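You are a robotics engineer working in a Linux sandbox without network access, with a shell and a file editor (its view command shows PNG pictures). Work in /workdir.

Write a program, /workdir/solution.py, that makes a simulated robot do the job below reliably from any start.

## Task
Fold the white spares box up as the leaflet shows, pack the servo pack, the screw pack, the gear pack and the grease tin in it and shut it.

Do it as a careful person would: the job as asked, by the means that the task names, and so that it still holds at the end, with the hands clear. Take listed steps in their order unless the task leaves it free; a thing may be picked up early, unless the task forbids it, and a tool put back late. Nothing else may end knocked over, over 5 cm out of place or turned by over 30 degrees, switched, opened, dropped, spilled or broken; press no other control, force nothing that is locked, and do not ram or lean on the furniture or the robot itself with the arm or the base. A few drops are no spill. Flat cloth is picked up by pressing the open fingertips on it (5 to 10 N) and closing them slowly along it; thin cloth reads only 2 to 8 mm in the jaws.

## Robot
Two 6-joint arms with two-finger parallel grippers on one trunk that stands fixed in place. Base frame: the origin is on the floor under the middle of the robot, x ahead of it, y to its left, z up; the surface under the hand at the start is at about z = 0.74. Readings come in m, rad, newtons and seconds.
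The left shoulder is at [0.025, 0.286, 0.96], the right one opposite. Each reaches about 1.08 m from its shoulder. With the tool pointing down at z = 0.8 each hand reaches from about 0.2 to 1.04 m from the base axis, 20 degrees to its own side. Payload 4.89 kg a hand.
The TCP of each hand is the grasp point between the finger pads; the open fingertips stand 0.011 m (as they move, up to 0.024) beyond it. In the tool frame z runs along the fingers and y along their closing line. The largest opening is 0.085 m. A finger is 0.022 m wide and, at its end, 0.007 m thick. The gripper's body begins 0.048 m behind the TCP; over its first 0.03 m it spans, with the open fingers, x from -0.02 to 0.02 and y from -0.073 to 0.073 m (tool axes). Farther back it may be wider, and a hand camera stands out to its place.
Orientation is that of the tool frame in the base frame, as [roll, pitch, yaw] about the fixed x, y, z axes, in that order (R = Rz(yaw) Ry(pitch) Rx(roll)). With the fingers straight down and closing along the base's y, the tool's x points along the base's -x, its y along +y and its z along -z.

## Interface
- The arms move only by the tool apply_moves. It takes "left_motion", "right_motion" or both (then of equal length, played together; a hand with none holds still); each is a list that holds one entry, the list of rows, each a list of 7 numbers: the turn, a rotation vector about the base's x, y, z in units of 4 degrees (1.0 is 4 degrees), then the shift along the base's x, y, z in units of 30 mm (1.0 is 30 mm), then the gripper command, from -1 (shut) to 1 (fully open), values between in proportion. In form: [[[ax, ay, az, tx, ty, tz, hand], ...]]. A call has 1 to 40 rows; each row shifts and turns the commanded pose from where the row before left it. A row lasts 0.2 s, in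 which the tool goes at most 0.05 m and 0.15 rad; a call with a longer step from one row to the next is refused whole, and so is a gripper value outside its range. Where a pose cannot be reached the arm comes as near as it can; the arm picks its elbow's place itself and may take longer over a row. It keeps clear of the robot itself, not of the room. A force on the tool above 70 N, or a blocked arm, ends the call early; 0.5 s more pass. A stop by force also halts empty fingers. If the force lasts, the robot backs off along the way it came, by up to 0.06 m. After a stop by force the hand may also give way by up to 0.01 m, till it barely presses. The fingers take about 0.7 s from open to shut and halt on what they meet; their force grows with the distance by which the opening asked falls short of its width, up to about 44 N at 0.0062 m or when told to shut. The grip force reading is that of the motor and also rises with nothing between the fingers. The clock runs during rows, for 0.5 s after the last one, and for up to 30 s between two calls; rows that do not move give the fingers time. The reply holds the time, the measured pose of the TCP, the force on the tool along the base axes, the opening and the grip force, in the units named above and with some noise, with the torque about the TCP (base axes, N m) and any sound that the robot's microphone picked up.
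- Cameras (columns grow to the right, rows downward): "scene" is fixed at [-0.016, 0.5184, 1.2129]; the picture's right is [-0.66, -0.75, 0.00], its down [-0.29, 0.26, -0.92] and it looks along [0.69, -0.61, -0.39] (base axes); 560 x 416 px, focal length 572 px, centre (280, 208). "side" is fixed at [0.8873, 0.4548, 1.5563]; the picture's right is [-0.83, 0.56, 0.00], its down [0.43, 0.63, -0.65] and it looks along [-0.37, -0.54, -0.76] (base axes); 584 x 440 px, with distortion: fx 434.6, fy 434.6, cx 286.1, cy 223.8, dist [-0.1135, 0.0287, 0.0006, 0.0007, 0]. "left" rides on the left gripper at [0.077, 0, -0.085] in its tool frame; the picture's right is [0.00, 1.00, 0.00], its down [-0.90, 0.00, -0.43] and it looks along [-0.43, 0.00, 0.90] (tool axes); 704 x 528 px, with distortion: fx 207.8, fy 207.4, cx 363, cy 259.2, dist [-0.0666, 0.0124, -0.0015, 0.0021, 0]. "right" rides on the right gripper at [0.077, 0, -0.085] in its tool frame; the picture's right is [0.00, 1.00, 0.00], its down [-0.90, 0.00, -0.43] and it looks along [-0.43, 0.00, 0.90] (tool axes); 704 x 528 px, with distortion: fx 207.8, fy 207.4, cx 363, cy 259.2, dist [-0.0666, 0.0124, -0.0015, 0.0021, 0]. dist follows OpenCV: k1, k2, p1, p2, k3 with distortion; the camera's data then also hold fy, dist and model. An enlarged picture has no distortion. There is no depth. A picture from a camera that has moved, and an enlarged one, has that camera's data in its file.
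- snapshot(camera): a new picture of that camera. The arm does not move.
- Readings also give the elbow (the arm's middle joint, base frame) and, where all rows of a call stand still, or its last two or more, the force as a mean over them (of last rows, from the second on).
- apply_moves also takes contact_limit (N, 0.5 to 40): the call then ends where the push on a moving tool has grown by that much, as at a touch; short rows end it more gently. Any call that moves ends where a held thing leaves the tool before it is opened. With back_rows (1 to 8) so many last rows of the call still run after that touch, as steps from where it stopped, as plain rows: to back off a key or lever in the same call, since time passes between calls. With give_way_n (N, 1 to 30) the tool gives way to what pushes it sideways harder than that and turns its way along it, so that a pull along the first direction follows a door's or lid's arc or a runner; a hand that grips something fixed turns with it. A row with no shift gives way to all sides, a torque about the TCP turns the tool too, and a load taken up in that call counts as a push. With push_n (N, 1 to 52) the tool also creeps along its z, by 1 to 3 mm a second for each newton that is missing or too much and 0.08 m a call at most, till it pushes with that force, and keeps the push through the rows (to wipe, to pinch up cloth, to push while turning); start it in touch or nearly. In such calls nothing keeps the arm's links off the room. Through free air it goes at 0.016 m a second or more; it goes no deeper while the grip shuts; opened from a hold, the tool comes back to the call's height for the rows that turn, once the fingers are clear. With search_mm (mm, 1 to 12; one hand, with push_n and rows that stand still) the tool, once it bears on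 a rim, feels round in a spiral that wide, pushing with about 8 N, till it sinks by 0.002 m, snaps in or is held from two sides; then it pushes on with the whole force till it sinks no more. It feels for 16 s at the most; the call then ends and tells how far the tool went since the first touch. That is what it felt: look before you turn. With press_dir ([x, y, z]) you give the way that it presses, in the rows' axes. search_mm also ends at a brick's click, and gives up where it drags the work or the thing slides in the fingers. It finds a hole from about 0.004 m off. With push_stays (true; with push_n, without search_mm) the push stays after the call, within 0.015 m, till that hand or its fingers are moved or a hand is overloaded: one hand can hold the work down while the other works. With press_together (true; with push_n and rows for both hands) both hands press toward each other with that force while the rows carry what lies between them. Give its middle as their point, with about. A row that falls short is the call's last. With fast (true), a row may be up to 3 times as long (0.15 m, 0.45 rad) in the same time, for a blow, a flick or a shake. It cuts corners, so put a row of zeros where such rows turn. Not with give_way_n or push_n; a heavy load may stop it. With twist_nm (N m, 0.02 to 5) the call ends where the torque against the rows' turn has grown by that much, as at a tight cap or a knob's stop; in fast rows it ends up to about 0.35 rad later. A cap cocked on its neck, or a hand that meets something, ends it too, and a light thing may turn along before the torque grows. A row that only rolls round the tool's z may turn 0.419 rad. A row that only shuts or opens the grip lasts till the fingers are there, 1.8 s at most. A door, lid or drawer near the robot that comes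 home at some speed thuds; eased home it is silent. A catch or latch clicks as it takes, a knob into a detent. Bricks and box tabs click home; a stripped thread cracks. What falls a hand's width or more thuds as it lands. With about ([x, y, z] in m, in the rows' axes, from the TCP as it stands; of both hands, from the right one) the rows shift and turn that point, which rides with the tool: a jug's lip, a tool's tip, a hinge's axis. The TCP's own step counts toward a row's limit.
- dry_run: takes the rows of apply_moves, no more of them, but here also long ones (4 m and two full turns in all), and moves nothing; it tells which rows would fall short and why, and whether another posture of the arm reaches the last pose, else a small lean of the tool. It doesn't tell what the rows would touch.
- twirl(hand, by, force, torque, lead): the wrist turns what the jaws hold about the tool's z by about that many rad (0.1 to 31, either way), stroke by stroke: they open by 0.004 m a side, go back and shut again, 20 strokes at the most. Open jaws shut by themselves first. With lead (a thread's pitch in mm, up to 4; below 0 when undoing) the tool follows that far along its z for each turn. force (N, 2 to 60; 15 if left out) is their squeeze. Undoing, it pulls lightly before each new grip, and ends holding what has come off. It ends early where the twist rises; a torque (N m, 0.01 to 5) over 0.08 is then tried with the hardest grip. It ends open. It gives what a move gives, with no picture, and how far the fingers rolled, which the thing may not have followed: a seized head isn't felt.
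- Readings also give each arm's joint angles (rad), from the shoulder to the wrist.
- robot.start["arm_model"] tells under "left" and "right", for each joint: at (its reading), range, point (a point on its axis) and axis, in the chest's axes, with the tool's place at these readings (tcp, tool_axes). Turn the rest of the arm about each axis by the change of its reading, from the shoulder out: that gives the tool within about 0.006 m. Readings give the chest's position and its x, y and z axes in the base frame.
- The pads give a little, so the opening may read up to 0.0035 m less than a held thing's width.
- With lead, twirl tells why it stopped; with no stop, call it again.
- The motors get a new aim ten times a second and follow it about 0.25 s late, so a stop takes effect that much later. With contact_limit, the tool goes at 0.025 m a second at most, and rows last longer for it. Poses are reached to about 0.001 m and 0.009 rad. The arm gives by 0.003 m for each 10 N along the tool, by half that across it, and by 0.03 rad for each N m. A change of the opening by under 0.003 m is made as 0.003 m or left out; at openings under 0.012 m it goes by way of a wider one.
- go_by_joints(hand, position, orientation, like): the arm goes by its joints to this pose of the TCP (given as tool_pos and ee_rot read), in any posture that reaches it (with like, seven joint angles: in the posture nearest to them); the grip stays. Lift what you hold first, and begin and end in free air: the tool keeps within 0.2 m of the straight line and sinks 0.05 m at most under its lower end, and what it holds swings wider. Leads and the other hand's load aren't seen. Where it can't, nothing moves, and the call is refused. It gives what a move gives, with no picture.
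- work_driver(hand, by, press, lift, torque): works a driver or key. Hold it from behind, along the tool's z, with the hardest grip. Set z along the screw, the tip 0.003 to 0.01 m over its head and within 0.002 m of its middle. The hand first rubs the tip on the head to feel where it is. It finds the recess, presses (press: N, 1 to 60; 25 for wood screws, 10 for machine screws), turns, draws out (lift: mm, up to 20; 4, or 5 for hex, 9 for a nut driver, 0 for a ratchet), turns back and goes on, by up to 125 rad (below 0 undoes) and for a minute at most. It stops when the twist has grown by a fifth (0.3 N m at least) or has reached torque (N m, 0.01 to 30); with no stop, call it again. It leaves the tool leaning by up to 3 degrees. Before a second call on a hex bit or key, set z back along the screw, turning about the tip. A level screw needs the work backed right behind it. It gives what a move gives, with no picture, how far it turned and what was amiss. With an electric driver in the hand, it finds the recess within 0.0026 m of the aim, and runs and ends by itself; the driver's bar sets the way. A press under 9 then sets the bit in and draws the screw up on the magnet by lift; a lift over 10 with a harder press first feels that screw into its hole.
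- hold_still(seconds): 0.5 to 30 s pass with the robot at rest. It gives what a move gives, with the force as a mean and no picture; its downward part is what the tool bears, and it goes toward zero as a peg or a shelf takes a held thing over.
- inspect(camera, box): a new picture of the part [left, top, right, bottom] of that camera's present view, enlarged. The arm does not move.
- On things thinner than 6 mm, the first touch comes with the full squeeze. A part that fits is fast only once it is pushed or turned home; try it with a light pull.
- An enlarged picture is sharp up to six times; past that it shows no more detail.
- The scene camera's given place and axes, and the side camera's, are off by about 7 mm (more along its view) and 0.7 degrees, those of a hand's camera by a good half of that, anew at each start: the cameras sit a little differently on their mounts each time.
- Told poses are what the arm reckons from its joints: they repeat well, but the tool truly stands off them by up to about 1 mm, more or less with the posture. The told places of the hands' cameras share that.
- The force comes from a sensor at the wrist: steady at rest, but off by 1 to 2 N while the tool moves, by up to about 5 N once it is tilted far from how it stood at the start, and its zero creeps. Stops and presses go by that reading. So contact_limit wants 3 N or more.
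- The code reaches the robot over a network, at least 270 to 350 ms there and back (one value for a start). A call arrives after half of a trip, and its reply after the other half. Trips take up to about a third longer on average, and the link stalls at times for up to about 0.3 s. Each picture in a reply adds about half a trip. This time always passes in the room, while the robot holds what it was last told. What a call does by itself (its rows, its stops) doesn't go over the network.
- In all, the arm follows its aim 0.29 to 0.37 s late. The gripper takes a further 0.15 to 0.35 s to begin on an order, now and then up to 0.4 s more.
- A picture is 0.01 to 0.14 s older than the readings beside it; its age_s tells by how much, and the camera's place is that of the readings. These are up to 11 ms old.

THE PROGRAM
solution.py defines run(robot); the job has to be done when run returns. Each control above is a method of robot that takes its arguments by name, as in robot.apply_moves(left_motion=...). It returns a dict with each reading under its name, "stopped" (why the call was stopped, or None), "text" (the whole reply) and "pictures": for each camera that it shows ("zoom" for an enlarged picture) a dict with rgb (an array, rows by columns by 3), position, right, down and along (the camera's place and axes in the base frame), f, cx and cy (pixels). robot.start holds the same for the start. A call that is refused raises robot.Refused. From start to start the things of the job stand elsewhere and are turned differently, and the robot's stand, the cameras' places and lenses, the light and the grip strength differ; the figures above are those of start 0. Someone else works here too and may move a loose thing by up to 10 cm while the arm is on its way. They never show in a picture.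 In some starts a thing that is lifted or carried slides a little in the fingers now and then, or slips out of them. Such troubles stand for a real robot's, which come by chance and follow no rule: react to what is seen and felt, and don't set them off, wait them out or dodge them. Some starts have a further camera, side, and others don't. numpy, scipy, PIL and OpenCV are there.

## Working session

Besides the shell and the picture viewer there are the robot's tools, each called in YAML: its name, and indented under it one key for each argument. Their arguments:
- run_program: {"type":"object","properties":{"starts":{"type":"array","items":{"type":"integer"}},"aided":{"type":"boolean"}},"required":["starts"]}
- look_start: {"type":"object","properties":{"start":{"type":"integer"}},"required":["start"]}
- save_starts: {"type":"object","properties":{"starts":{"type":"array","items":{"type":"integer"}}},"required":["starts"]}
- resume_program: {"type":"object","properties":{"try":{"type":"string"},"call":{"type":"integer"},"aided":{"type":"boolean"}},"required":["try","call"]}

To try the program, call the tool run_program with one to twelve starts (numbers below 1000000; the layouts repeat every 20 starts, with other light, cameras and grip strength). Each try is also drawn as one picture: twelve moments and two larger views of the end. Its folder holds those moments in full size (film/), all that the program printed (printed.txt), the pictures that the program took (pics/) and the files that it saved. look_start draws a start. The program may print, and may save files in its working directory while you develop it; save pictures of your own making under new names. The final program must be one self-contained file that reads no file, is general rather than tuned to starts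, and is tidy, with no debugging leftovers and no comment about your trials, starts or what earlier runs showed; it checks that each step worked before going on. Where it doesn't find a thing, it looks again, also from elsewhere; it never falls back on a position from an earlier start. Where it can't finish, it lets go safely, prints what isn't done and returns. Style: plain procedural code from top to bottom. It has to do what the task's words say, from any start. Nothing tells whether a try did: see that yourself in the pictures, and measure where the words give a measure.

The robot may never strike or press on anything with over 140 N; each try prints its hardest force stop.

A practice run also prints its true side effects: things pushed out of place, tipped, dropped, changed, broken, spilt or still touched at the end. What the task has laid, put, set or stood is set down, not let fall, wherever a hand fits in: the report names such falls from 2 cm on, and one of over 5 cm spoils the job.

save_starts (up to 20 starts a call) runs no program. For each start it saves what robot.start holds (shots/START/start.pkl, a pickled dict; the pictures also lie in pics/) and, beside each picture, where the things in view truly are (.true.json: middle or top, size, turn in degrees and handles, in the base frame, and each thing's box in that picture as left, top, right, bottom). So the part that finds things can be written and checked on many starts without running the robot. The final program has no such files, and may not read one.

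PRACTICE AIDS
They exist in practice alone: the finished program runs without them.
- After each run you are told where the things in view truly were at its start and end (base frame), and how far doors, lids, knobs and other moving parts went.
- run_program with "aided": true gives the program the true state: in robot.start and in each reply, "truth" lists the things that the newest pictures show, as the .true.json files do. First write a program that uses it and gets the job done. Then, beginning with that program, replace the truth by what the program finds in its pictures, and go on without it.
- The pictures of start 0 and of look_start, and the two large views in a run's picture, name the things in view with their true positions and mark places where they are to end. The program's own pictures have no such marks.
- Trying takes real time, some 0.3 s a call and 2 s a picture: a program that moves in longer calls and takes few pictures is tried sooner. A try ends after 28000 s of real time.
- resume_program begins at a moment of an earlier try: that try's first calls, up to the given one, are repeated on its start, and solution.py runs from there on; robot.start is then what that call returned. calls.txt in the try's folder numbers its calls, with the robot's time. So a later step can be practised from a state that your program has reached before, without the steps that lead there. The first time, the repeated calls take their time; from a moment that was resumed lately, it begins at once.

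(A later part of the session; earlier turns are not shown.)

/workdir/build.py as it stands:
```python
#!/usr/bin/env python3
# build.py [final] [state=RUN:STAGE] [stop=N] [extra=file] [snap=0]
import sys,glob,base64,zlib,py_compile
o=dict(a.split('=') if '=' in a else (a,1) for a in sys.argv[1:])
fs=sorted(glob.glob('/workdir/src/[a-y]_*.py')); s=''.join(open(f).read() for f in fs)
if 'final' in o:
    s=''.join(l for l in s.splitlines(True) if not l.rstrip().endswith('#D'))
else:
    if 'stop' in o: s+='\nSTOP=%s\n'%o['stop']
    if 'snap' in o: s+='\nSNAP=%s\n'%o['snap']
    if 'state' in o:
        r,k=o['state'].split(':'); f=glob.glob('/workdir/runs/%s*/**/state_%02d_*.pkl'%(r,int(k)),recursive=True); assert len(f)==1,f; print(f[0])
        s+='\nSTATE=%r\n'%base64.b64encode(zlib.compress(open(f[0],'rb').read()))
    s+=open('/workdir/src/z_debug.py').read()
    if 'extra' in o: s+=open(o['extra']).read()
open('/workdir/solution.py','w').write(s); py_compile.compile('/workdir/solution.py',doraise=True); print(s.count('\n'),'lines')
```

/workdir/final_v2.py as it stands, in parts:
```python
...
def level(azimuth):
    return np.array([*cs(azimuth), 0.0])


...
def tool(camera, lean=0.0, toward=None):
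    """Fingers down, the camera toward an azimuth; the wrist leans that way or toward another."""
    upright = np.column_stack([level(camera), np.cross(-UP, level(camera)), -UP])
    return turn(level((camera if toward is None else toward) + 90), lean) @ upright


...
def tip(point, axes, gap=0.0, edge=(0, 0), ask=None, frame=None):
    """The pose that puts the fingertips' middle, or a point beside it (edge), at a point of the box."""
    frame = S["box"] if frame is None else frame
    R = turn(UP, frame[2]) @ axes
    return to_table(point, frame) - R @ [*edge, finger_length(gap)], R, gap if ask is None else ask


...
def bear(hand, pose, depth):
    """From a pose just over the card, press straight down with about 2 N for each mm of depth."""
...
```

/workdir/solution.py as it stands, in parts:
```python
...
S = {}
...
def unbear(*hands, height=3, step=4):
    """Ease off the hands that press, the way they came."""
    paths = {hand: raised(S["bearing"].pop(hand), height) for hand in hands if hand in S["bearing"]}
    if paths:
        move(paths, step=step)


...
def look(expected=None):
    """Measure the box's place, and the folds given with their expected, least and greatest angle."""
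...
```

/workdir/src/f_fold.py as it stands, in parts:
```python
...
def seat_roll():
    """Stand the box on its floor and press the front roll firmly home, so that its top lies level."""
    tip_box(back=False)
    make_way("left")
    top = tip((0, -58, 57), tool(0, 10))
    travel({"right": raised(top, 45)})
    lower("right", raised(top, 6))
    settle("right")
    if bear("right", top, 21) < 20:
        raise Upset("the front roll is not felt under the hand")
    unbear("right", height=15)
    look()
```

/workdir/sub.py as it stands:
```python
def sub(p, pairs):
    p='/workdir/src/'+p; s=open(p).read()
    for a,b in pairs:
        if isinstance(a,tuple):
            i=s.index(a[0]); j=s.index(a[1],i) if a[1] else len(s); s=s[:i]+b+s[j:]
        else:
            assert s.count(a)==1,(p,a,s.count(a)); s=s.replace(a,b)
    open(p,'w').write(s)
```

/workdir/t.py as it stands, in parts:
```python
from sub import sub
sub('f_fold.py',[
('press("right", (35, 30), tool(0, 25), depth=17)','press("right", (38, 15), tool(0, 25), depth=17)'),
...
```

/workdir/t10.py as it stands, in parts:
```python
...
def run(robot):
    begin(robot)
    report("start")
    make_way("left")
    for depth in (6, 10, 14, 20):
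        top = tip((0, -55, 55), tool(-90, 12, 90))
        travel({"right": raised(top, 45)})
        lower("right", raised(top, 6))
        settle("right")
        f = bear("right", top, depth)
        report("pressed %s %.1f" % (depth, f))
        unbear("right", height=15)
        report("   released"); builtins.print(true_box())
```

```bash
cd /workdir && python3 - <<'EOF'
from sub import sub
sub('f_fold.py',[("top = tip((0, -58, 57), tool(0, 10))","top = tip((0, -55, 55), tool(-90, 12, 90))"),
 ('bear("right", top, 21) < 20','bear("right", top, 17) < 18'),
 ("Stand the box on its floor and press the front roll firmly home, so that its top lies level.","Stand the box on its floor and press the front roll home by its inner edge, so that its top lies level.")])
EOF
for r in runs/067_*; do echo $r $(sed -n '/tip_box/,$p' $r/log.txt | grep -o 'bw=[0-9]*([0-9]*)' | tr '\n' ' '); done; sed -n '/^def swing_lid_over/,/^# ---.* the job/p' final_v2.py
```

```text
runs/067_start40 bw=34(34) bw=34(34) bw=34(34) bw=34(34) bw=34(34) bw=88(88)
runs/067_start42 bw=33(33) bw=33(33) bw=33(33) bw=33(33) bw=33(33) bw=88(88)
runs/067_start43 bw=35(34) bw=35(34) bw=35(34) bw=35(34) bw=35(34) bw=88(88)
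runs/067_start44 bw=34(34) bw=34(34) bw=34(34) bw=34(34) bw=34(34) bw=88(88)
runs/067_start47 bw=33(33) bw=33(33) bw=33(33) bw=33(33) bw=33(33) bw=88(87)
runs/067_start51 bw=32(31) bw=32(31) bw=32(31) bw=32(31) bw=32(31) bw=88(88)
runs/067_start52 bw=33(33) bw=33(33) bw=33(33) bw=33(33) bw=33(33) bw=88(88)
runs/067_start55 bw=33(33) bw=33(33) bw=33(33) bw=33(33) bw=33(33) bw=88(88)
runs/067_start57 bw=32(32) bw=32(32) bw=32(32) bw=32(32) bw=32(32) bw=88(87)
runs/067_start58 bw=34(34) bw=34(34) bw=34(34) bw=34(34) bw=34(34) bw=88(88)
def swing_lid_over():
    """The right hand brings back wall and lid up and over, the left keeps the box from sliding."""
    wall, lid = int(S["folds"]["back wall"]) - 2, int(S["folds"]["lid"])
    (_, y, z), _ = on_cover(wall, lid, 114)
    if lid < 15:
        start, path = at_corner(wall, 22), [at_corner(angle) for angle in range(wall, 77, 4)]
        path += [at_lid(76, 0, distance, np.interp(distance, [45, 100], [38, 31]), -1) for distance in range(100, 44, -11)]
        wall, lid = 76, 0
    else:
        # A lid that has sprung open again stands high enough to be pushed on its face.
        start, path = at_lid(wall, lid, 45, 38, 15), []
    travel({"left": before(-85, 115, 35), "right": behind(y + 32, z + 65, 0)}, z + 65)
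    S["clear"] = 215.0
    confirm_box(*HANDS)
    move({"left": before(-75, 49, 35), "right": start})
    settle(*HANDS)
    move({"left": before(-62.5, 46, 36)}, step=5)
    path += [at_lid(angle, lid, 45, 38, -2) for angle in range(wall, 91, 2)]
    move({"right": path + [at_lid(90, angle, 45, np.interp(angle, [0, 60], [38, 25]), -2.5) for angle in range(min(lid, 57), 58, 3)]})


def lid_seen_at(angle):
    """Whether the left hand's camera sees the lid near that angle, the back wall being upright."""
    box, folds = S["box"], S["folds"]
    S["folds"] = {**folds, "back wall": 88, "lid": angle}
    pictures = take("left")
    search_fold(pictures, "lid", 0, 90)
    seen, lid = fit_box(pictures, ["lid", "flap"]), S["folds"]["lid"]
    S["box"], S["folds"] = box, folds
    return seen > 0.25 and abs(lid - angle) < 14


def tuck_flap():
    """The left hand bends the flap in and leads it down behind the front wall."""
    move({"left": [before(-75, 46, 36), before(-130, 60, 30), before(-130, 150, 10), at_flap(55, 48, 30)]})
    settle("left")
    if not lid_seen_at(59):
        raise Upset("the lid has not come over")
    move({"left": [at_flap(55, 48, 10), at_flap(56, 50), at_flap(58, 56), at_flap(60, 62), at_flap(62, 70)]}, step=5)
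    move({"right": [at_lid(90, 57, 45, 25, 12), behind(75, 75, 30), behind(72, 46, 30), behind(61, 46, 30)]}, step=10)
    move({"left": [at_flap(62 + (flap - 70) / 17, flap, -2 * (flap - 70) / 33) for flap in range(70, 104, 3)]})
    move({"left": [at_flap(lid, 103 - (lid - 64) / 3, -2) for lid in range(64, 77)]})
    move({"left": raised(S["aim"]["left"], -4)}, step=2)


def take_over_lid():
    """The right hand holds the lid down from above while the left comes away."""
    move({"right": [behind(70, 46, 30), behind(70, 80, 30), behind(8, 90, 28, 70)]}, step=10)
    move({"right": behind(8, 72, 28, 70)}, step=3)
    away = turn(UP, S["box"][2])
    move({"left": [shifted(S["aim"]["left"], away @ [0, y, z]) for y, z in ((0, 5), (-4, 8), (-20, 12), (-30, 50))]}, step=3)
    move({"right": behind(8, 61, 28, 70)}, step=2)
    move({"right": behind(30, 130, 28, 70)}, step=10)


def press_lid(height):
    """Press the lid's front edge down, flush with the walls."""
    make_way("right")
    travel({"left": before(-44, 100, 0)}, 100)
    move({"left": before(-44, height, 0)}, step=3)


def is_shut():
    """Whether the outline of the shut box is seen, and no card stands out beyond it."""
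    box, folds = S["box"], S["folds"]
    S["folds"] = {**dict.fromkeys(PANELS, 90.0), "floor": 0, "back wall": 88, "lid": 92}
    rest(*HANDS)
    pictures = take(*HANDS)
    seen, beyond = fit_box(pictures), []
    for picture in pictures:
        covered = filled(project_all(picture, card_faces(S["box"], S["folds"])), picture["card"].shape)
        away = cv2.distanceTransform(1 - covered, cv2.DIST_L2, 5)
        beyond.append(np.mean(picture["card"][(away > 6) & (away < 16) & over_table(picture)] > 0.4))
    S["box"], S["folds"] = box, folds
    return seen > 0.28 and max(beyond) < 0.05


def shut_lid():
    for height in (54, 53, 52):
        if S["folds"]["lid"] < 70:
            swing_lid_over()
            tuck_flap()
            take_over_lid()
        press_lid(height)
        if is_shut():
            return
        look_again()
    raise Failed("the lid does not stay shut")


# ---------------------------------------------------------------- the job
```

```bash
cd /workdir && python3 - <<'EOF'
from sub import sub
sub('f_fold.py',[('''    unbear("right", height=15)
    look()
''','''    unbear("right", height=15)
    look({"back wall": (S["folds"]["back wall"], 20, 45)})
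''')])
EOF
./build.py final && diff final_v2.py solution.py; cp solution.py cand_v3.py
```

```text
1676 lines
1469a1470,1483
> def seat_roll():
>     """Stand the box on its floor and press the front roll home by its inner edge, so that its top lies level."""
>     tip_box(back=False)
>     make_way("left")
>     top = tip((0, -55, 55), tool(-90, 12, 90))
>     travel({"right": raised(top, 45)})
>     lower("right", raised(top, 6))
>     settle("right")
>     if bear("right", top, 17) < 18:
>         raise Upset("the front roll is not felt under the hand")
>     unbear("right", height=15)
>     look({"back wall": (S["folds"]["back wall"], 20, 45)})
> 
> 
1650c1664
<         carefully(tip_box, False)
---
>         carefully(seat_roll)
```

run_program:
  starts: [160,161,162,163,164,165,166,167,168,169]
  aided: false

```text
start 160: the program ran to its end; ended at 898 s after 319 calls; force stops 0; side effects: none; picture: runs/084_start160/film.png
truly, at the start (base frame, m): white spares box middle [0.602, -0.045, 0.741], turned -77.0 degrees; servo pack middle [0.571, 0.236, 0.75], turned 169.0 degrees; white spares box inside top [0.603, -0.045, 0.743], turned -77.0 degrees; screw pack middle [0.513, -0.336, 0.748], turned -43.0 degrees; gear pack middle [0.662, 0.19, 0.748], turned -58.0 degrees; grease tin middle [0.788, -0.201, 0.748], turned -176.0 degrees; white spares box right back ear middle [0.711, -0.129, 0.741], turned to 0.0 degrees (shut 90.0, open 0.0); white spares box left back ear middle [0.661, 0.079, 0.741], turned to 0.0 degrees (shut 90.0, open 0.0); white spares box right side middle [0.627, -0.15, 0.741], turned to -0.0 degrees (shut 90.0, open 0.0); turntable middle [0.67, -0.515, 0.766], turned -90.0 degrees; white spares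 box left side middle [0.577, 0.059, 0.741], turned to -0.0 degrees (shut 90.0, open 0.0); white spares box left lid wing middle [0.747, 0.088, 0.741], turned to 0.0 degrees (shut 90.0, open 0.0); white spares box right lid wing middle [0.791, -0.098, 0.741], turned to 0.0 degrees (shut 90.0, open 0.0); white spares box right front ear middle [0.542, -0.17, 0.741], turned to -0.0 degrees (shut 90.0, open 0.0); ring bearing middle [0.55, -0.485, 0.745], turned -90.0 degrees; white spares box left front ear middle [0.492, 0.038, 0.741], turned to -0.0 degrees (shut 90.0, open 0.0)
truly, at the end (base frame, m): white spares box middle [0.523, 0.049, 0.741], turned -90.0 degrees; servo pack middle [0.502, 0.077, 0.753], turned 90.0 degrees; white spares box inside top [0.525, 0.049, 0.743], turned -90.0 degrees; screw pack middle [0.547, 0.079, 0.751], turned -90.0 degrees; gear pack middle [0.502, 0.013, 0.751], turned -90.0 degrees; grease tin middle [0.546, 0.015, 0.751], turned -175.0 degrees; white spares box right back ear middle [0.582, -0.004, 0.767], turned to 89.4 degrees (shut 90.0, open 0.0); white spares box left back ear middle [0.582, 0.102, 0.767], turned to 89.4 degrees (shut 90.0, open 0.0); white spares box right lid wing middle [0.528, -0.029, 0.774], turned to 88.4 degrees (shut 90.0, open 0.0); white spares box left lid wing middle [0.527, 0.126, 0.774], turned to 87.9 degrees (shut 90.0, open 0.0); white spares box right side middle [0.524, -0.033, 0.767], turned to 89.7 degrees (shut 90.0, open 0.0); white spares box left side middle [0.523, 0.13, 0.767], turned to 89.7 degrees (shut 90.0, open 0.0); white spares box lid middle [0.53, 0.049, 0.793], turned to 92.2 degrees (shut 90.0, open 0.0); white spares box back wall middle [0.586, 0.049, 0.767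], turned to 87.5 degrees (shut 90.0, open 0.0); white spares box right front ear middle [0.465, -0.004, 0.767], turned to 89.6 degrees (shut 90.0, open 0.0); white spares box left front ear middle [0.465, 0.101, 0.767], turned to 89.6 degrees (shut 90.0, open 0.0)
truly, parts that move: white spares box right back ear turns from 90 (shut) to 0 (open) degrees: 0 at the start, -36.8 to 152.3 on the way, 89.4 at the end; white spares box left back ear turns from 90 (shut) to 0 (open) degrees: 0 at the start, -46.8 to 152.9 on the way, 89.4 at the end; white spares box right side turns from 90 (shut) to 0 (open) degrees: -0 at the start, -0 to 150.4 on the way, 89.7 at the end; white spares box left side turns from 90 (shut) to 0 (open) degrees: -0 at the start, -0 to 153 on the way, 89.7 at the end; white spares box left lid wing turns from 90 (shut) to 0 (open) degrees: 0 at the start, 0 to 119.6 on the way, 87.9 at the end; white spares box right lid wing turns from 90 (shut) to 0 (open) degrees: 0 at the start, 0 to 120.2 on the way, 88.4 at the end; white spares box right front ear turns from 90 (shut) to 0 (open) degrees: -0 at the start, -36.4 to 151.6 on the way, 89.6 at the end; white spares box left front ear turns from 90 (shut) to 0 (open) degrees: -0 at the start, -46.4 to 152 on the way, 89.6 at the end
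The box is folded, packed and shut.

start 161: the program ran to its end; ended at 1025 s after 367 calls; force stops 0; side effects: none; picture: runs/084_start161/film.png
truly, at the start (base frame, m): white spares box middle [0.705, 0.225, 0.741], turned 162.0 degrees; servo pack middle [0.541, 0.298, 0.75], turned -171.0 degrees; white spares box inside top [0.705, 0.223, 0.743], turned 162.0 degrees; screw pack middle [0.453, -0.213, 0.748], turned -62.0 degrees; gear pack middle [0.473, 0.199, 0.748], turned 27.0 degrees; grease tin middle [0.539, -0.136, 0.748], turned -41.0 degrees; white spares box right front ear middle [0.631, 0.342, 0.741], turned to -0.0 degrees (shut 90.0, open 0.0); white spares box right side middle [0.604, 0.259, 0.741], turned to -0.0 degrees (shut 90.0, open 0.0); white spares box front wall middle [0.733, 0.308, 0.741], turned to -0.0 degrees (shut 90.0, open 0.0); white spares box wall top middle [0.742, 0.335, 0.741], turned to -0.0 degrees (shut 90.0, open 0.0); white spares box inner wall middle [0.751, 0.362, 0.741], turned to -0.0 degrees (shut 90.0, open 0.0); white spares box right back ear middle [0.577, 0.176, 0.741], turned to 0.0 degrees (shut 90.0, open 0.0); white spares box lid flap middle [0.628, -0.009, 0.741], turned to 0.0 degrees (shut 90.0, open 0.0); white spares box back wall middle [0.678, 0.142, 0.741], turned to -0.0 degrees (shut 90.0, open 0.0); white spares box left lid wing middle [0.742, 0.031, 0.741], turned to 0.0 degrees (shut 90.0, open 0.0); white spares box right lid wing middle [0.561, 0.092, 0.741], turned to 0.0 degrees (shut 90.0, open 0.0)
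truly, at the end (base frame, m): white spares box middle [0.525, 0.041, 0.741], turned -93.0 degrees; servo pack middle [0.503, 0.077, 0.753], turned 89.0 degrees; white spares box inside top [0.527, 0.041, 0.743], turned -93.0 degrees; screw pack middle [0.55, 0.072, 0.751], turned -93.0 degrees; gear pack middle [0.504, 0.012, 0.751], turned 87.0 degrees; grease tin middle [0.546, 0.009, 0.751], turned -43.0 degrees; white spares box right back ear middle [0.581, -0.015, 0.767], turned to 89.4 degrees (shut 90.0, open 0.0); white spares box left back ear middle [0.587, 0.091, 0.767], turned to 89.4 degrees (shut 90.0, open 0.0); white spares box left lid wing middle [0.534, 0.118, 0.774], turned to 88.8 degrees (shut 90.0, open 0.0); white spares box right lid wing middle [0.526, -0.037, 0.774], turned to 88.0 degrees (shut 90.0, open 0.0); white spares box left side middle [0.53, 0.122, 0.767], turned to 89.7 degrees (shut 90.0, open 0.0); white spares box right side middle [0.521, -0.041, 0.767], turned to 89.7 degrees (shut 90.0, open 0.0); white spares box back wall middle [0.588, 0.038, 0.767], turned to 87.5 degrees (shut 90.0, open 0.0); white spares box lid middle [0.533, 0.04, 0.792], turned to 92.5 degrees (shut 90.0, open 0.0); white spares box left front ear middle [0.47, 0.096, 0.767], turned to 89.6 degrees (shut 90.0, open 0.0); white spares box right front ear middle [0.464, -0.008, 0.767], turned to 89.6 degrees (shut 90.0, open 0.0)
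truly, parts that move: white spares box right front ear turns from 90 (shut) to 0 (open) degrees: -0 at the start, -50.7 to 150 on the way, 89.6 at the end; white spares box right side turns from 90 (shut) to 0 (open) degrees: -0 at the start, -0 to 154.2 on the way, 89.7 at the end; white spares box front wall turns from 90 (shut) to 0 (open) degrees: -0 at the start, -0.1 to 90.2 on the way, 89.5 at the end; white spares box wall top turns from 90 (shut) to 0 (open) degrees: -0 at the start, -0.5 to 94.4 on the way, 94.2 at the end; white spares box inner wall turns from 90 (shut) to 0 (open) degrees: -0 at the start, -1.1 to 109.6 on the way, 85 at the end; white spares box right back ear turns from 90 (shut) to 0 (open) degrees: 0 at the start, -51.1 to 150.4 on the way, 89.4 at the end; white spares box lid flap turns from 90 (shut) to 0 (open) degrees: 0 at the start, 0 to 100.3 on the way, 87.1 at the end; white spares box back wall turns from 90 (shut) to 0 (open) degrees: -0 at the start, -0.8 to 90.5 on the way, 87.5 at the end
The box is folded, packed and shut.

start 162: the program ran to its end; ended at 1054 s after 430 calls; force stops 0; side effects: none; picture: runs/084_start162/film.png
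truly, at the start (base frame, m): white spares box middle [0.547, 0.099, 0.741], turned -55.0 degrees; servo pack middle [0.691, 0.345, 0.75], turned 39.0 degrees; white spares box inside top [0.549, 0.1, 0.743], turned -55.0 degrees; screw pack middle [0.48, -0.17, 0.748], turned 67.0 degrees; gear pack middle [0.419, 0.258, 0.748], turned -31.0 degrees; grease tin middle [0.656, -0.195, 0.748], turned 96.0 degrees; white spares box left back ear middle [0.557, 0.237, 0.741], turned to 0.0 degrees (shut 90.0, open 0.0); white spares box left lid wing middle [0.633, 0.277, 0.741], turned to 0.0 degrees (shut 90.0, open 0.0); white spares box left side middle [0.486, 0.187, 0.741], turned to -0.0 degrees (shut 90.0, open 0.0); white spares box lid middle [0.686, 0.197, 0.741], turned to -0.0 degrees (shut 90.0, open 0.0); white spares box back wall middle [0.619, 0.15, 0.741], turned to -0.0 degrees (shut 90.0, open 0.0); white spares box right front ear middle [0.538, -0.038, 0.741], turned to -0.0 degrees (shut 90.0, open 0.0); white spares box lid flap middle [0.749, 0.242, 0.741], turned to 0.0 degrees (shut 90.0, open 0.0); white spares box left front ear middle [0.414, 0.136, 0.741], turned to -0.0 degrees (shut 90.0, open 0.0); white spares box right side middle [0.609, 0.012, 0.741], turned to -0.0 degrees (shut 90.0, open 0.0); white spares box inner wall middle [0.429, 0.016, 0.741], turned to -0.0 degrees (shut 90.0, open 0.0)
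truly, at the end (base frame, m): white spares box middle [0.52, 0.054, 0.741], turned -87.0 degrees; servo pack middle [0.495, 0.085, 0.753], turned -85.0 degrees; white spares box inside top [0.522, 0.054, 0.743], turned -87.0 degrees; screw pack middle [0.541, 0.086, 0.751], turned 93.0 degrees; gear pack middle [0.5, 0.02, 0.751], turned -87.0 degrees; grease tin middle [0.544, 0.023, 0.751], turned 99.0 degrees; white spares box left back ear middle [0.576, 0.11, 0.767], turned to 89.4 degrees (shut 90.0, open 0.0); white spares box right back ear middle [0.582, 0.004, 0.767], turned to 89.4 degrees (shut 90.0, open 0.0); white spares box right lid wing middle [0.529, -0.023, 0.774], turned to 88.9 degrees (shut 90.0, open 0.0); white spares box left lid wing middle [0.52, 0.132, 0.774], turned to 87.9 degrees (shut 90.0, open 0.0); white spares box right side middle [0.525, -0.027, 0.767], turned to 89.6 degrees (shut 90.0, open 0.0); white spares box left side middle [0.516, 0.136, 0.767], turned to 89.6 degrees (shut 90.0, open 0.0); white spares box back wall middle [0.583, 0.058, 0.767], turned to 87.5 degrees (shut 90.0, open 0.0); white spares box lid middle [0.527, 0.055, 0.793], turned to 92.3 degrees (shut 90.0, open 0.0); white spares box right front ear middle [0.465, -0.001, 0.767], turned to 89.6 degrees (shut 90.0, open 0.0); white spares box left front ear middle [0.459, 0.103, 0.767], turned to 89.6 degrees (shut 90.0, open 0.0)
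truly, parts that move: white spares box left back ear turns from 90 (shut) to 0 (open) degrees: 0 at the start, -43.1 to 152.3 on the way, 89.4 at the end; white spares box left lid wing turns from 90 (shut) to 0 (open) degrees: 0 at the start, 0 to 125.3 on the way, 87.9 at the end; white spares box left side turns from 90 (shut) to 0 (open) degrees: -0 at the start, -0 to 152 on the way, 89.6 at the end; white spares box lid turns from 90 (shut) to 0 (open) degrees: -0 at the start, -0.1 to 92.3 on the way, 92.3 at the end; white spares box back wall turns from 90 (shut) to 0 (open) degrees: -0 at the start, -0.8 to 90.5 on the way, 87.5 at the end; white spares box right front ear turns from 90 (shut) to 0 (open) degrees: -0 at the start, -36.5 to 151.8 on the way, 89.6 at the end; white spares box lid flap turns from 90 (shut) to 0 (open) degrees: 0 at the start, 0 to 109.5 on the way, 87.4 at the end; white spares box left front ear turns from 90 (shut) to 0 (open) degrees: -0 at the start, -42.7 to 152.7 on the way, 89.6 at the end
The box is folded, packed and shut.

start 163: the program ran to its end; ended at 927 s after 336 calls; force stops 0; side effects: none; picture: runs/084_start163/film.png
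truly, at the start (base frame, m): white spares box middle [0.588, -0.056, 0.741], turned -117.0 degrees; servo pack middle [0.754, 0.147, 0.75], turned -164.0 degrees; white spares box inside top [0.589, -0.057, 0.743], turned -117.0 degrees; screw pack middle [0.535, -0.331, 0.748], turned 112.0 degrees; gear pack middle [0.563, 0.272, 0.748], turned 88.0 degrees; grease tin middle [0.564, -0.265, 0.748], turned 177.0 degrees; white spares box left front ear middle [0.558, 0.079, 0.741], turned to -0.0 degrees (shut 90.0, open 0.0); white spares box left side middle [0.636, 0.04, 0.741], turned to -0.0 degrees (shut 90.0, open 0.0); white spares box right back ear middle [0.617, -0.191, 0.741], turned to 0.0 degrees (shut 90.0, open 0.0); white spares box right side middle [0.54, -0.152, 0.741], turned to -0.0 degrees (shut 90.0, open 0.0); white spares box wall top middle [0.484, -0.004, 0.741], turned to -0.0 degrees (shut 90.0, open 0.0); white spares box front wall middle [0.51, -0.017, 0.741], turned to -0.0 degrees (shut 90.0, open 0.0); white spares box inner wall middle [0.459, 0.009, 0.741], turned to -0.0 degrees (shut 90.0, open 0.0); white spares box right lid wing middle [0.698, -0.219, 0.741], turned to 0.0 degrees (shut 90.0, open 0.0); white spares box right front ear middle [0.462, -0.112, 0.741], turned to -0.0 degrees (shut 90.0, open 0.0); ring bearing middle [0.55, -0.485, 0.745], turned -90.0 degrees
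truly, at the end (base frame, m): white spares box middle [0.525, 0.047, 0.741], turned -91.0 degrees; servo pack middle [0.504, 0.078, 0.753], turned -90.0 degrees; white spares box inside top [0.526, 0.047, 0.743], turned -91.0 degrees; screw pack middle [0.549, 0.075, 0.751], turned 89.0 degrees; gear pack middle [0.503, 0.013, 0.751], turned 88.0 degrees; grease tin middle [0.545, 0.013, 0.751], turned 176.0 degrees; white spares box right back ear middle [0.582, -0.008, 0.767], turned to 89.4 degrees (shut 90.0, open 0.0); white spares box left back ear middle [0.584, 0.098, 0.767], turned to 89.4 degrees (shut 90.0, open 0.0); white spares box left lid wing middle [0.531, 0.124, 0.775], turned to 87.9 degrees (shut 90.0, open 0.0); white spares box right lid wing middle [0.527, -0.031, 0.775], turned to 87.9 degrees (shut 90.0, open 0.0); white spares box left side middle [0.527, 0.128, 0.767], turned to 89.6 degrees (shut 90.0, open 0.0); white spares box right side middle [0.523, -0.035, 0.767], turned to 89.6 degrees (shut 90.0, open 0.0); white spares box lid middle [0.532, 0.046, 0.793], turned to 91.7 degrees (shut 90.0, open 0.0); white spares box back wall middle [0.588, 0.045, 0.767], turned to 87.4 degrees (shut 90.0, open 0.0); white spares box left front ear middle [0.468, 0.1, 0.767], turned to 89.6 degrees (shut 90.0, open 0.0); white spares box right front ear middle [0.465, -0.005, 0.767], turned to 89.6 degrees (shut 90.0, open 0.0)
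truly, parts that move: white spares box left front ear turns from 90 (shut) to 0 (open) degrees: -0 at the start, -43.1 to 153.1 on the way, 89.6 at the end; white spares box left side turns from 90 (shut) to 0 (open) degrees: -0 at the start, -0 to 152.1 on the way, 89.6 at the end; white spares box right back ear turns from 90 (shut) to 0 (open) degrees: 0 at the start, -38.5 to 151.8 on the way, 89.4 at the end; white spares box right side turns from 90 (shut) to 0 (open) degrees: -0 at the start, -0 to 150.8 on the way, 89.6 at the end; white spares box wall top turns from 90 (shut) to 0 (open) degrees: -0 at the start, -0.3 to 94.3 on the way, 93.5 at the end; white spares box front wall turns from 90 (shut) to 0 (open) degrees: -0 at the start, -0 to 90.3 on the way, 89.5 at the end; white spares box inner wall turns from 90 (shut) to 0 (open) degrees: -0 at the start, -0.7 to 110.1 on the way, 85.7 at the end; white spares box right lid wing turns from 90 (shut) to 0 (open) degrees: 0 at the start, 0 to 117.8 on the way, 87.9 at the end
The box is folded, packed and shut.

start 164: the program ran to its end; ended at 896 s after 319 calls; force stops 0; side effects: none; picture: runs/084_start164/film.png
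truly, at the start (base frame, m): white spares box middle [0.596, 0.05, 0.741], turned -87.0 degrees; servo pack middle [0.601, 0.328, 0.75], turned -13.0 degrees; white spares box inside top [0.598, 0.05, 0.743], turned -87.0 degrees; screw pack middle [0.611, -0.168, 0.748], turned -135.0 degrees; gear pack middle [0.594, 0.233, 0.748], turned -25.0 degrees; grease tin middle [0.792, -0.189, 0.748], turned -159.0 degrees; white spares box left front ear middle [0.504, 0.153, 0.741], turned to -0.0 degrees (shut 90.0, open 0.0); white spares box left side middle [0.592, 0.157, 0.741], turned to -0.0 degrees (shut 90.0, open 0.0); turntable middle [0.67, -0.415, 0.766], turned -90.0 degrees; ring bearing middle [0.55, -0.385, 0.745], turned -90.0 degrees; white spares box front wall middle [0.509, 0.046, 0.741], turned to -0.0 degrees (shut 90.0, open 0.0); white spares box left back ear middle [0.678, 0.161, 0.741], turned to 0.0 degrees (shut 90.0, open 0.0); white spares box wall top middle [0.48, 0.045, 0.741], turned to -0.0 degrees (shut 90.0, open 0.0); white spares box inner wall middle [0.452, 0.044, 0.741], turned to -0.0 degrees (shut 90.0, open 0.0); large servo middle [0.725, -0.505, 0.76], turned -90.0 degrees; base motor middle [0.54, -0.47, 0.755], turned -90.0 degrees
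truly, at the end (base frame, m): white spares box middle [0.529, 0.047, 0.741], turned -89.0 degrees; servo pack middle [0.508, 0.079, 0.753], turned -88.0 degrees; white spares box inside top [0.53, 0.047, 0.743], turned -89.0 degrees; gear pack middle [0.508, 0.014, 0.751], turned 91.0 degrees; grease tin middle [0.551, 0.015, 0.751], turned -158.0 degrees; white spares box right back ear middle [0.588, -0.005, 0.767], turned to 89.4 degrees (shut 90.0, open 0.0); white spares box left back ear middle [0.586, 0.102, 0.767], turned to 89.4 degrees (shut 90.0, open 0.0); white spares box right lid wing middle [0.535, -0.03, 0.774], turned to 88.2 degrees (shut 90.0, open 0.0); white spares box left lid wing middle [0.532, 0.125, 0.774], turned to 87.9 degrees (shut 90.0, open 0.0); white spares box right side middle [0.53, -0.034, 0.767], turned to 89.5 degrees (shut 90.0, open 0.0); white spares box left side middle [0.527, 0.129, 0.767], turned to 89.5 degrees (shut 90.0, open 0.0); white spares box lid middle [0.536, 0.047, 0.792], turned to 92.5 degrees (shut 90.0, open 0.0); white spares box back wall middle [0.591, 0.048, 0.767], turned to 87.5 degrees (shut 90.0, open 0.0); white spares box right front ear middle [0.471, -0.006, 0.767], turned to 89.6 degrees (shut 90.0, open 0.0); white spares box left front ear middle [0.469, 0.099, 0.767], turned to 89.6 degrees (shut 90.0, open 0.0); white spares box wall top middle [0.47, 0.046, 0.792], turned to 92.7 degrees (shut 90.0, open 0.0)
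truly, parts that move: white spares box left front ear turns from 90 (shut) to 0 (open) degrees: -0 at the start, -41.6 to 152.2 on the way, 89.6 at the end; white spares box left side turns from 90 (shut) to 0 (open) degrees: -0 at the start, -0 to 151.7 on the way, 89.5 at the end; white spares box front wall turns from 90 (shut) to 0 (open) degrees: -0 at the start, -0 to 90.4 on the way, 89.4 at the end; white spares box left back ear turns from 90 (shut) to 0 (open) degrees: 0 at the start, -42 to 152.1 on the way, 89.4 at the end; white spares box wall top turns from 90 (shut) to 0 (open) degrees: -0 at the start, -0.5 to 93.2 on the way, 92.7 at the end; white spares box inner wall turns from 90 (shut) to 0 (open) degrees: -0 at the start, -1.2 to 118.2 on the way, 86.5 at the end; white spares box right side turns from 90 (shut) to 0 (open) degrees: -0 at the start, -0 to 152.4 on the way, 89.5 at the end; white spares box right front ear turns from 90 (shut) to 0 (open) degrees: -0 at the start, -44.3 to 153.8 on the way, 89.6 at the end
The box is folded, packed and shut.

start 165: the program ran to its end; ended at 904 s after 330 calls; force stops 0; side effects: none; picture: runs/084_start165/film.png
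truly, at the start (base frame, m): white spares box middle [0.66, 0.072, 0.741], turned -72.0 degrees; servo pack middle [0.683, 0.345, 0.75], turned 20.0 degrees; white spares box inside top [0.662, 0.072, 0.743], turned -72.0 degrees; screw pack middle [0.572, -0.14, 0.748], turned -67.0 degrees; gear pack middle [0.51, 0.227, 0.748], turned 13.0 degrees; grease tin middle [0.744, -0.197, 0.748], turned -71.0 degrees; ring bearing middle [0.6, -0.385, 0.745], turned -90.0 degrees; white spares box left side middle [0.626, 0.173, 0.741], turned to -0.0 degrees (shut 90.0, open 0.0); turntable middle [0.72, -0.415, 0.766], turned -90.0 degrees; white spares box left back ear middle [0.709, 0.2, 0.741], turned to 0.0 degrees (shut 90.0, open 0.0); white spares box left front ear middle [0.543, 0.146, 0.741], turned to -0.0 degrees (shut 90.0, open 0.0); base motor middle [0.59, -0.47, 0.755], turned -90.0 degrees; white spares box left lid wing middle [0.793, 0.217, 0.741], turned to 0.0 degrees (shut 90.0, open 0.0); white spares box right front ear middle [0.611, -0.058, 0.741], turned to -0.0 degrees (shut 90.0, open 0.0); large servo middle [0.775, -0.505, 0.76], turned -90.0 degrees; white spares box right side middle [0.694, -0.03, 0.741], turned to -0.0 degrees (shut 90.0, open 0.0)
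truly, at the end (base frame, m): white spares box middle [0.541, 0.048, 0.741], turned -89.0 degrees; servo pack middle [0.52, 0.08, 0.753], turned -88.0 degrees; white spares box inside top [0.543, 0.048, 0.743], turned -89.0 degrees; screw pack middle [0.565, 0.079, 0.751], turned -88.0 degrees; gear pack middle [0.518, 0.014, 0.751], turned 91.0 degrees; grease tin middle [0.561, 0.015, 0.751], turned -71.0 degrees; white spares box left back ear middle [0.598, 0.102, 0.767], turned to 89.4 degrees (shut 90.0, open 0.0); white spares box right back ear middle [0.6, -0.004, 0.767], turned to 89.4 degrees (shut 90.0, open 0.0); white spares box right lid wing middle [0.546, -0.029, 0.774], turned to 88.0 degrees (shut 90.0, open 0.0); white spares box left lid wing middle [0.544, 0.126, 0.774], turned to 87.9 degrees (shut 90.0, open 0.0); white spares box right side middle [0.542, -0.033, 0.767], turned to 89.6 degrees (shut 90.0, open 0.0); white spares box left side middle [0.54, 0.13, 0.767], turned to 89.6 degrees (shut 90.0, open 0.0); white spares box lid middle [0.548, 0.048, 0.793], turned to 92.5 degrees (shut 90.0, open 0.0); white spares box back wall middle [0.604, 0.049, 0.767], turned to 87.5 degrees (shut 90.0, open 0.0); white spares box right front ear middle [0.483, -0.005, 0.767], turned to 89.6 degrees (shut 90.0, open 0.0); white spares box left front ear middle [0.482, 0.1, 0.767], turned to 89.6 degrees (shut 90.0, open 0.0)
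truly, parts that move: white spares box left side turns from 90 (shut) to 0 (open) degrees: -0 at the start, -0 to 150.9 on the way, 89.6 at the end; white spares box left back ear turns from 90 (shut) to 0 (open) degrees: 0 at the start, -38.8 to 151.5 on the way, 89.4 at the end; white spares box left front ear turns from 90 (shut) to 0 (open) degrees: -0 at the start, -38.4 to 151.4 on the way, 89.6 at the end; white spares box left lid wing turns from 90 (shut) to 0 (open) degrees: 0 at the start, 0 to 120.7 on the way, 87.9 at the end; white spares box right front ear turns from 90 (shut) to 0 (open) degrees: -0 at the start, -41.5 to 152.4 on the way, 89.6 at the end; white spares box right side turns from 90 (shut) to 0 (open) degrees: -0 at the start, -0 to 151.7 on the way, 89.6 at the end; white spares box front wall turns from 90 (shut) to 0 (open) degrees: -0 at the start, -0.1 to 90.5 on the way, 89.5 at the end; white spares box wall top turns from 90 (shut) to 0 (open) degrees: -0 at the start, -0.7 to 94 on the way, 93 at the end
The box is folded, packed and shut.

start 166: the program ran to its end; ended at 853 s after 308 calls; force stops 0; side effects: none; picture: runs/084_start166/film.png
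truly, at the start (base frame, m): white spares box middle [0.518, 0.015, 0.741], turned -84.0 degrees; servo pack middle [0.478, 0.298, 0.75], turned -94.0 degrees; white spares box inside top [0.52, 0.015, 0.743], turned -84.0 degrees; screw pack middle [0.461, -0.191, 0.748], turned -69.0 degrees; gear pack middle [0.757, 0.278, 0.748], turned 91.0 degrees; grease tin middle [0.619, -0.185, 0.748], turned -33.0 degrees; white spares box right side middle [0.53, -0.091, 0.741], turned to -0.0 degrees (shut 90.0, open 0.0); white spares box right front ear middle [0.443, -0.101, 0.741], turned to -0.0 degrees (shut 90.0, open 0.0); white spares box right back ear middle [0.616, -0.082, 0.741], turned to 0.0 degrees (shut 90.0, open 0.0); ring bearing middle [0.5, -0.435, 0.745], turned -90.0 degrees; white spares box left lid wing middle [0.679, 0.129, 0.741], turned to 0.0 degrees (shut 90.0, open 0.0); white spares box front wall middle [0.431, 0.006, 0.741], turned to -0.0 degrees (shut 90.0, open 0.0); white spares box right lid wing middle [0.7, -0.061, 0.741], turned to 0.0 degrees (shut 90.0, open 0.0); white spares box wall top middle [0.403, 0.002, 0.741], turned to -0.0 degrees (shut 90.0, open 0.0); white spares box back wall middle [0.605, 0.025, 0.741], turned to -0.0 degrees (shut 90.0, open 0.0); white spares box left back ear middle [0.593, 0.131, 0.741], turned to 0.0 degrees (shut 90.0, open 0.0)
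truly, at the end (base frame, m): white spares box middle [0.518, 0.048, 0.741], turned -88.0 degrees; servo pack middle [0.495, 0.08, 0.753], turned -87.0 degrees; white spares box inside top [0.519, 0.048, 0.743], turned -88.0 degrees; screw pack middle [0.541, 0.08, 0.751], turned -88.0 degrees; gear pack middle [0.497, 0.014, 0.751], turned 92.0 degrees; grease tin middle [0.541, 0.016, 0.751], turned -32.0 degrees; white spares box left back ear middle [0.574, 0.103, 0.767], turned to 89.4 degrees (shut 90.0, open 0.0); white spares box right back ear middle [0.578, -0.003, 0.767], turned to 89.4 degrees (shut 90.0, open 0.0); white spares box right lid wing middle [0.524, -0.029, 0.774], turned to 88.6 degrees (shut 90.0, open 0.0); white spares box left lid wing middle [0.519, 0.126, 0.774], turned to 88.0 degrees (shut 90.0, open 0.0); white spares box right side middle [0.52, -0.034, 0.767], turned to 89.4 degrees (shut 90.0, open 0.0); white spares box left side middle [0.515, 0.13, 0.767], turned to 89.4 degrees (shut 90.0, open 0.0); white spares box lid middle [0.525, 0.048, 0.793], turned to 92.3 degrees (shut 90.0, open 0.0); white spares box back wall middle [0.58, 0.05, 0.767], turned to 87.5 degrees (shut 90.0, open 0.0); white spares box right front ear middle [0.461, -0.006, 0.767], turned to 89.6 degrees (shut 90.0, open 0.0); white spares box left front ear middle [0.458, 0.099, 0.767], turned to 89.6 degrees (shut 90.0, open 0.0)
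truly, parts that move: white spares box right side turns from 90 (shut) to 0 (open) degrees: -0 at the start, -0 to 150.3 on the way, 89.4 at the end; white spares box right front ear turns from 90 (shut) to 0 (open) degrees: -0 at the start, -35.7 to 151.3 on the way, 89.6 at the end; white spares box right back ear turns from 90 (shut) to 0 (open) degrees: 0 at the start, -36.1 to 152.5 on the way, 89.4 at the end; white spares box left lid wing turns from 90 (shut) to 0 (open) degrees: 0 at the start, 0 to 125 on the way, 88 at the end; white spares box front wall turns from 90 (shut) to 0 (open) degrees: -0 at the start, -0.1 to 90.5 on the way, 89.4 at the end; white spares box right lid wing turns from 90 (shut) to 0 (open) degrees: 0 at the start, 0 to 121.7 on the way, 88.6 at the end; white spares box wall top turns from 90 (shut) to 0 (open) degrees: -0 at the start, -0 to 94 on the way, 92 at the end; white spares box back wall turns from 90 (shut) to 0 (open) degrees: -0 at the start, -0.9 to 90.5 on the way, 87.5 at the end
The box is folded, packed and shut.

start 167: the program ran to its end; ended at 930 s after 330 calls; force stops 0; side effects: none; picture: runs/084_start167/film.png
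truly, at the start (base frame, m): white spares box middle [0.566, -0.079, 0.741], turned -111.0 degrees; servo pack middle [0.617, 0.159, 0.75], turned 99.0 degrees; white spares box inside top [0.567, -0.08, 0.743], turned -111.0 degrees; screw pack middle [0.497, -0.27, 0.748], turned 113.0 degrees; gear pack middle [0.517, 0.126, 0.748], turned -24.0 degrees; grease tin middle [0.595, -0.278, 0.748], turned 96.0 degrees; white spares box left front ear middle [0.523, 0.052, 0.741], turned to -0.0 degrees (shut 90.0, open 0.0); white spares box left side middle [0.605, 0.02, 0.741], turned to -0.0 degrees (shut 90.0, open 0.0); ring bearing middle [0.5, -0.485, 0.745], turned -90.0 degrees; white spares box wall top middle [0.457, -0.037, 0.741], turned to -0.0 degrees (shut 90.0, open 0.0); white spares box front wall middle [0.484, -0.047, 0.741], turned to -0.0 degrees (shut 90.0, open 0.0); white spares box inner wall middle [0.431, -0.026, 0.741], turned to -0.0 degrees (shut 90.0, open 0.0); turntable middle [0.62, -0.515, 0.766], turned -90.0 degrees; white spares box right back ear middle [0.607, -0.211, 0.741], turned to 0.0 degrees (shut 90.0, open 0.0); white spares box left back ear middle [0.685, -0.011, 0.741], turned to 0.0 degrees (shut 90.0, open 0.0); white spares box right side middle [0.526, -0.179, 0.741], turned to -0.0 degrees (shut 90.0, open 0.0)
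truly, at the end (base frame, m): white spares box middle [0.521, 0.049, 0.741], turned -89.0 degrees; servo pack middle [0.499, 0.081, 0.753], turned 91.0 degrees; white spares box inside top [0.522, 0.049, 0.743], turned -89.0 degrees; screw pack middle [0.543, 0.078, 0.751], turned 91.0 degrees; gear pack middle [0.502, 0.017, 0.751], turned -89.0 degrees; grease tin middle [0.543, 0.016, 0.751], turned 98.0 degrees; white spares box right back ear middle [0.58, -0.003, 0.767], turned to 89.4 degrees (shut 90.0, open 0.0); white spares box left back ear middle [0.579, 0.103, 0.767], turned to 89.4 degrees (shut 90.0, open 0.0); white spares box right lid wing middle [0.526, -0.028, 0.774], turned to 89.2 degrees (shut 90.0, open 0.0); white spares box left lid wing middle [0.524, 0.127, 0.774], turned to 88.4 degrees (shut 90.0, open 0.0); white spares box right side middle [0.521, -0.032, 0.767], turned to 89.7 degrees (shut 90.0, open 0.0); white spares box left side middle [0.52, 0.131, 0.767], turned to 89.7 degrees (shut 90.0, open 0.0); white spares box lid middle [0.528, 0.049, 0.792], turned to 92.5 degrees (shut 90.0, open 0.0); white spares box back wall middle [0.583, 0.05, 0.767], turned to 87.5 degrees (shut 90.0, open 0.0); white spares box right front ear middle [0.463, -0.004, 0.767], turned to 89.6 degrees (shut 90.0, open 0.0); white spares box left front ear middle [0.462, 0.101, 0.767], turned to 89.6 degrees (shut 90.0, open 0.0)
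truly, parts that move: white spares box left front ear turns from 90 (shut) to 0 (open) degrees: -0 at the start, -42.3 to 152.1 on the way, 89.6 at the end; white spares box left side turns from 90 (shut) to 0 (open) degrees: -0 at the start, -0 to 151.9 on the way, 89.7 at the end; white spares box wall top turns from 90 (shut) to 0 (open) degrees: -0 at the start, -0 to 94.1 on the way, 93.9 at the end; white spares box front wall turns from 90 (shut) to 0 (open) degrees: -0 at the start, -0.1 to 90.5 on the way, 89.5 at the end; white spares box inner wall turns from 90 (shut) to 0 (open) degrees: -0 at the start, -0.3 to 109.2 on the way, 85.2 at the end; white spares box right back ear turns from 90 (shut) to 0 (open) degrees: 0 at the start, -44.7 to 153.6 on the way, 89.4 at the end; white spares box left back ear turns from 90 (shut) to 0 (open) degrees: 0 at the start, -42.7 to 151.3 on the way, 89.4 at the end; white spares box right side turns from 90 (shut) to 0 (open) degrees: -0 at the start, -0 to 152.4 on the way, 89.7 at the end
The box is folded, packed and shut.

start 168: the program ran to its end; ended at 1064 s after 422 calls; force stops 0; side effects: none; picture: runs/084_start168/film.png
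truly, at the start (base frame, m): white spares box middle [0.578, 0.034, 0.741], turned -57.0 degrees; servo pack middle [0.532, 0.259, 0.75], turned -170.0 degrees; white spares box inside top [0.579, 0.034, 0.743], turned -57.0 degrees; screw pack middle [0.502, -0.236, 0.748], turned -50.0 degrees; gear pack middle [0.701, 0.315, 0.748], turned 55.0 degrees; grease tin middle [0.418, -0.159, 0.748], turned -2.0 degrees; white spares box left back ear middle [0.592, 0.17, 0.741], turned to 0.0 degrees (shut 90.0, open 0.0); white spares box left lid wing middle [0.67, 0.207, 0.741], turned to 0.0 degrees (shut 90.0, open 0.0); white spares box left side middle [0.519, 0.124, 0.741], turned to -0.0 degrees (shut 90.0, open 0.0); white spares box right front ear middle [0.562, -0.104, 0.741], turned to -0.0 degrees (shut 90.0, open 0.0); white spares box back wall middle [0.651, 0.081, 0.741], turned to -0.0 degrees (shut 90.0, open 0.0); white spares box lid middle [0.72, 0.125, 0.741], turned to -0.0 degrees (shut 90.0, open 0.0); white spares box inner wall middle [0.456, -0.045, 0.741], turned to -0.0 degrees (shut 90.0, open 0.0); white spares box right side middle [0.636, -0.057, 0.741], turned to -0.0 degrees (shut 90.0, open 0.0); white spares box wall top middle [0.48, -0.029, 0.741], turned to -0.0 degrees (shut 90.0, open 0.0); white spares box front wall middle [0.504, -0.014, 0.741], turned to -0.0 degrees (shut 90.0, open 0.0)
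truly, at the end (base frame, m): white spares box middle [0.518, 0.045, 0.741], turned -90.0 degrees; servo pack middle [0.493, 0.077, 0.753], turned -89.0 degrees; white spares box inside top [0.519, 0.045, 0.743], turned -90.0 degrees; screw pack middle [0.54, 0.075, 0.751], turned -90.0 degrees; gear pack middle [0.496, 0.012, 0.751], turned 90.0 degrees; grease tin middle [0.538, 0.011, 0.751], turned -10.0 degrees; white spares box left back ear middle [0.576, 0.098, 0.767], turned to 89.4 degrees (shut 90.0, open 0.0); white spares box right back ear middle [0.576, -0.009, 0.767], turned to 89.4 degrees (shut 90.0, open 0.0); white spares box left lid wing middle [0.522, 0.122, 0.774], turned to 87.9 degrees (shut 90.0, open 0.0); white spares box right lid wing middle [0.522, -0.033, 0.774], turned to 87.9 degrees (shut 90.0, open 0.0); white spares box left side middle [0.518, 0.126, 0.767], turned to 89.5 degrees (shut 90.0, open 0.0); white spares box right side middle [0.517, -0.037, 0.767], turned to 89.5 degrees (shut 90.0, open 0.0); white spares box lid middle [0.525, 0.045, 0.792], turned to 92.5 degrees (shut 90.0, open 0.0); white spares box back wall middle [0.58, 0.044, 0.767], turned to 87.5 degrees (shut 90.0, open 0.0); white spares box left front ear middle [0.459, 0.097, 0.767], turned to 89.6 degrees (shut 90.0, open 0.0); white spares box right front ear middle [0.459, -0.008, 0.767], turned to 89.6 degrees (shut 90.0, open 0.0)
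truly, parts that move: white spares box left back ear turns from 90 (shut) to 0 (open) degrees: 0 at the start, -42.8 to 153.5 on the way, 89.4 at the end; white spares box left lid wing turns from 90 (shut) to 0 (open) degrees: 0 at the start, 0 to 118.5 on the way, 87.9 at the end; white spares box left side turns from 90 (shut) to 0 (open) degrees: -0 at the start, -0 to 151.9 on the way, 89.5 at the end; white spares box right front ear turns from 90 (shut) to 0 (open) degrees: -0 at the start, -33.1 to 152.3 on the way, 89.6 at the end; white spares box back wall turns from 90 (shut) to 0 (open) degrees: -0 at the start, -0.6 to 90.5 on the way, 87.5 at the end; white spares box lid turns from 90 (shut) to 0 (open) degrees: -0 at the start, -0.1 to 92.5 on the way, 92.5 at the end; white spares box inner wall turns from 90 (shut) to 0 (open) degrees: -0 at the start, -0 to 111.2 on the way, 87.3 at the end; white spares box right side turns from 90 (shut) to 0 (open) degrees: -0 at the start, -0 to 149.6 on the way, 89.5 at the end
The box is folded, packed and shut.

start 169: the program ran to its end; ended at 1057 s after 429 calls; force stops 0; side effects: none; picture: runs/084_start169/film.png
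truly, at the start (base frame, m): white spares box middle [0.561, -0.042, 0.741], turned -76.0 degrees; servo pack middle [0.404, 0.194, 0.75], turned 105.0 degrees; white spares box inside top [0.562, -0.042, 0.743], turned -76.0 degrees; screw pack middle [0.42, -0.263, 0.748], turned -115.0 degrees; gear pack middle [0.562, 0.161, 0.748], turned -43.0 degrees; grease tin middle [0.413, -0.343, 0.748], turned 119.0 degrees; white spares box right side middle [0.587, -0.146, 0.741], turned to -0.0 degrees (shut 90.0, open 0.0); white spares box left side middle [0.535, 0.062, 0.741], turned to -0.0 degrees (shut 90.0, open 0.0); white spares box right front ear middle [0.502, -0.167, 0.741], turned to -0.0 degrees (shut 90.0, open 0.0); white spares box left back ear middle [0.619, 0.083, 0.741], turned to 0.0 degrees (shut 90.0, open 0.0); white spares box right back ear middle [0.671, -0.125, 0.741], turned to 0.0 degrees (shut 90.0, open 0.0); turntable middle [0.62, -0.515, 0.766], turned -90.0 degrees; white spares box left front ear middle [0.45, 0.04, 0.741], turned to -0.0 degrees (shut 90.0, open 0.0); ring bearing middle [0.5, -0.485, 0.745], turned -90.0 degrees; white spares box left lid wing middle [0.705, 0.092, 0.741], turned to 0.0 degrees (shut 90.0, open 0.0); white spares box back wall middle [0.645, -0.021, 0.741], turned to -0.0 degrees (shut 90.0, open 0.0)
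truly, at the end (base frame, m): white spares box middle [0.525, 0.055, 0.741], turned -90.0 degrees; servo pack middle [0.502, 0.089, 0.753], turned 92.0 degrees; white spares box inside top [0.527, 0.055, 0.743], turned -90.0 degrees; screw pack middle [0.548, 0.086, 0.751], turned -90.0 degrees; gear pack middle [0.504, 0.024, 0.751], turned 90.0 degrees; grease tin middle [0.549, 0.023, 0.751], turned 124.0 degrees; white spares box left back ear middle [0.583, 0.109, 0.767], turned to 89.4 degrees (shut 90.0, open 0.0); white spares box right back ear middle [0.584, 0.002, 0.767], turned to 89.4 degrees (shut 90.0, open 0.0); white spares box right lid wing middle [0.53, -0.022, 0.774], turned to 88.1 degrees (shut 90.0, open 0.0); white spares box left lid wing middle [0.529, 0.133, 0.774], turned to 88.3 degrees (shut 90.0, open 0.0); white spares box right side middle [0.526, -0.027, 0.767], turned to 89.6 degrees (shut 90.0, open 0.0); white spares box left side middle [0.524, 0.137, 0.767], turned to 89.6 degrees (shut 90.0, open 0.0); white spares box lid middle [0.532, 0.055, 0.793], turned to 92.3 degrees (shut 90.0, open 0.0); white spares box back wall middle [0.588, 0.056, 0.767], turned to 87.5 degrees (shut 90.0, open 0.0); white spares box right front ear middle [0.467, 0.002, 0.767], turned to 89.6 degrees (shut 90.0, open 0.0); white spares box left front ear middle [0.466, 0.107, 0.767], turned to 89.6 degrees (shut 90.0, open 0.0)
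truly, parts that move: white spares box right side turns from 90 (shut) to 0 (open) degrees: -0 at the start, -0 to 149.7 on the way, 89.6 at the end; white spares box left side turns from 90 (shut) to 0 (open) degrees: -0 at the start, -0 to 152.3 on the way, 89.6 at the end; white spares box right front ear turns from 90 (shut) to 0 (open) degrees: -0 at the start, -33.5 to 151.4 on the way, 89.6 at the end; white spares box left back ear turns from 90 (shut) to 0 (open) degrees: 0 at the start, -44.2 to 152.8 on the way, 89.4 at the end; white spares box right back ear turns from 90 (shut) to 0 (open) degrees: 0 at the start, -34 to 150.9 on the way, 89.4 at the end; white spares box left front ear turns from 90 (shut) to 0 (open) degrees: -0 at the start, -43.8 to 153.7 on the way, 89.6 at the end; white spares box left lid wing turns from 90 (shut) to 0 (open) degrees: 0 at the start, 0 to 117.9 on the way, 88.3 at the end; white spares box back wall turns from 90 (shut) to 0 (open) degrees: -0 at the start, -0.9 to 90.5 on the way, 87.5 at the end
The box is folded, packed and shut.
```

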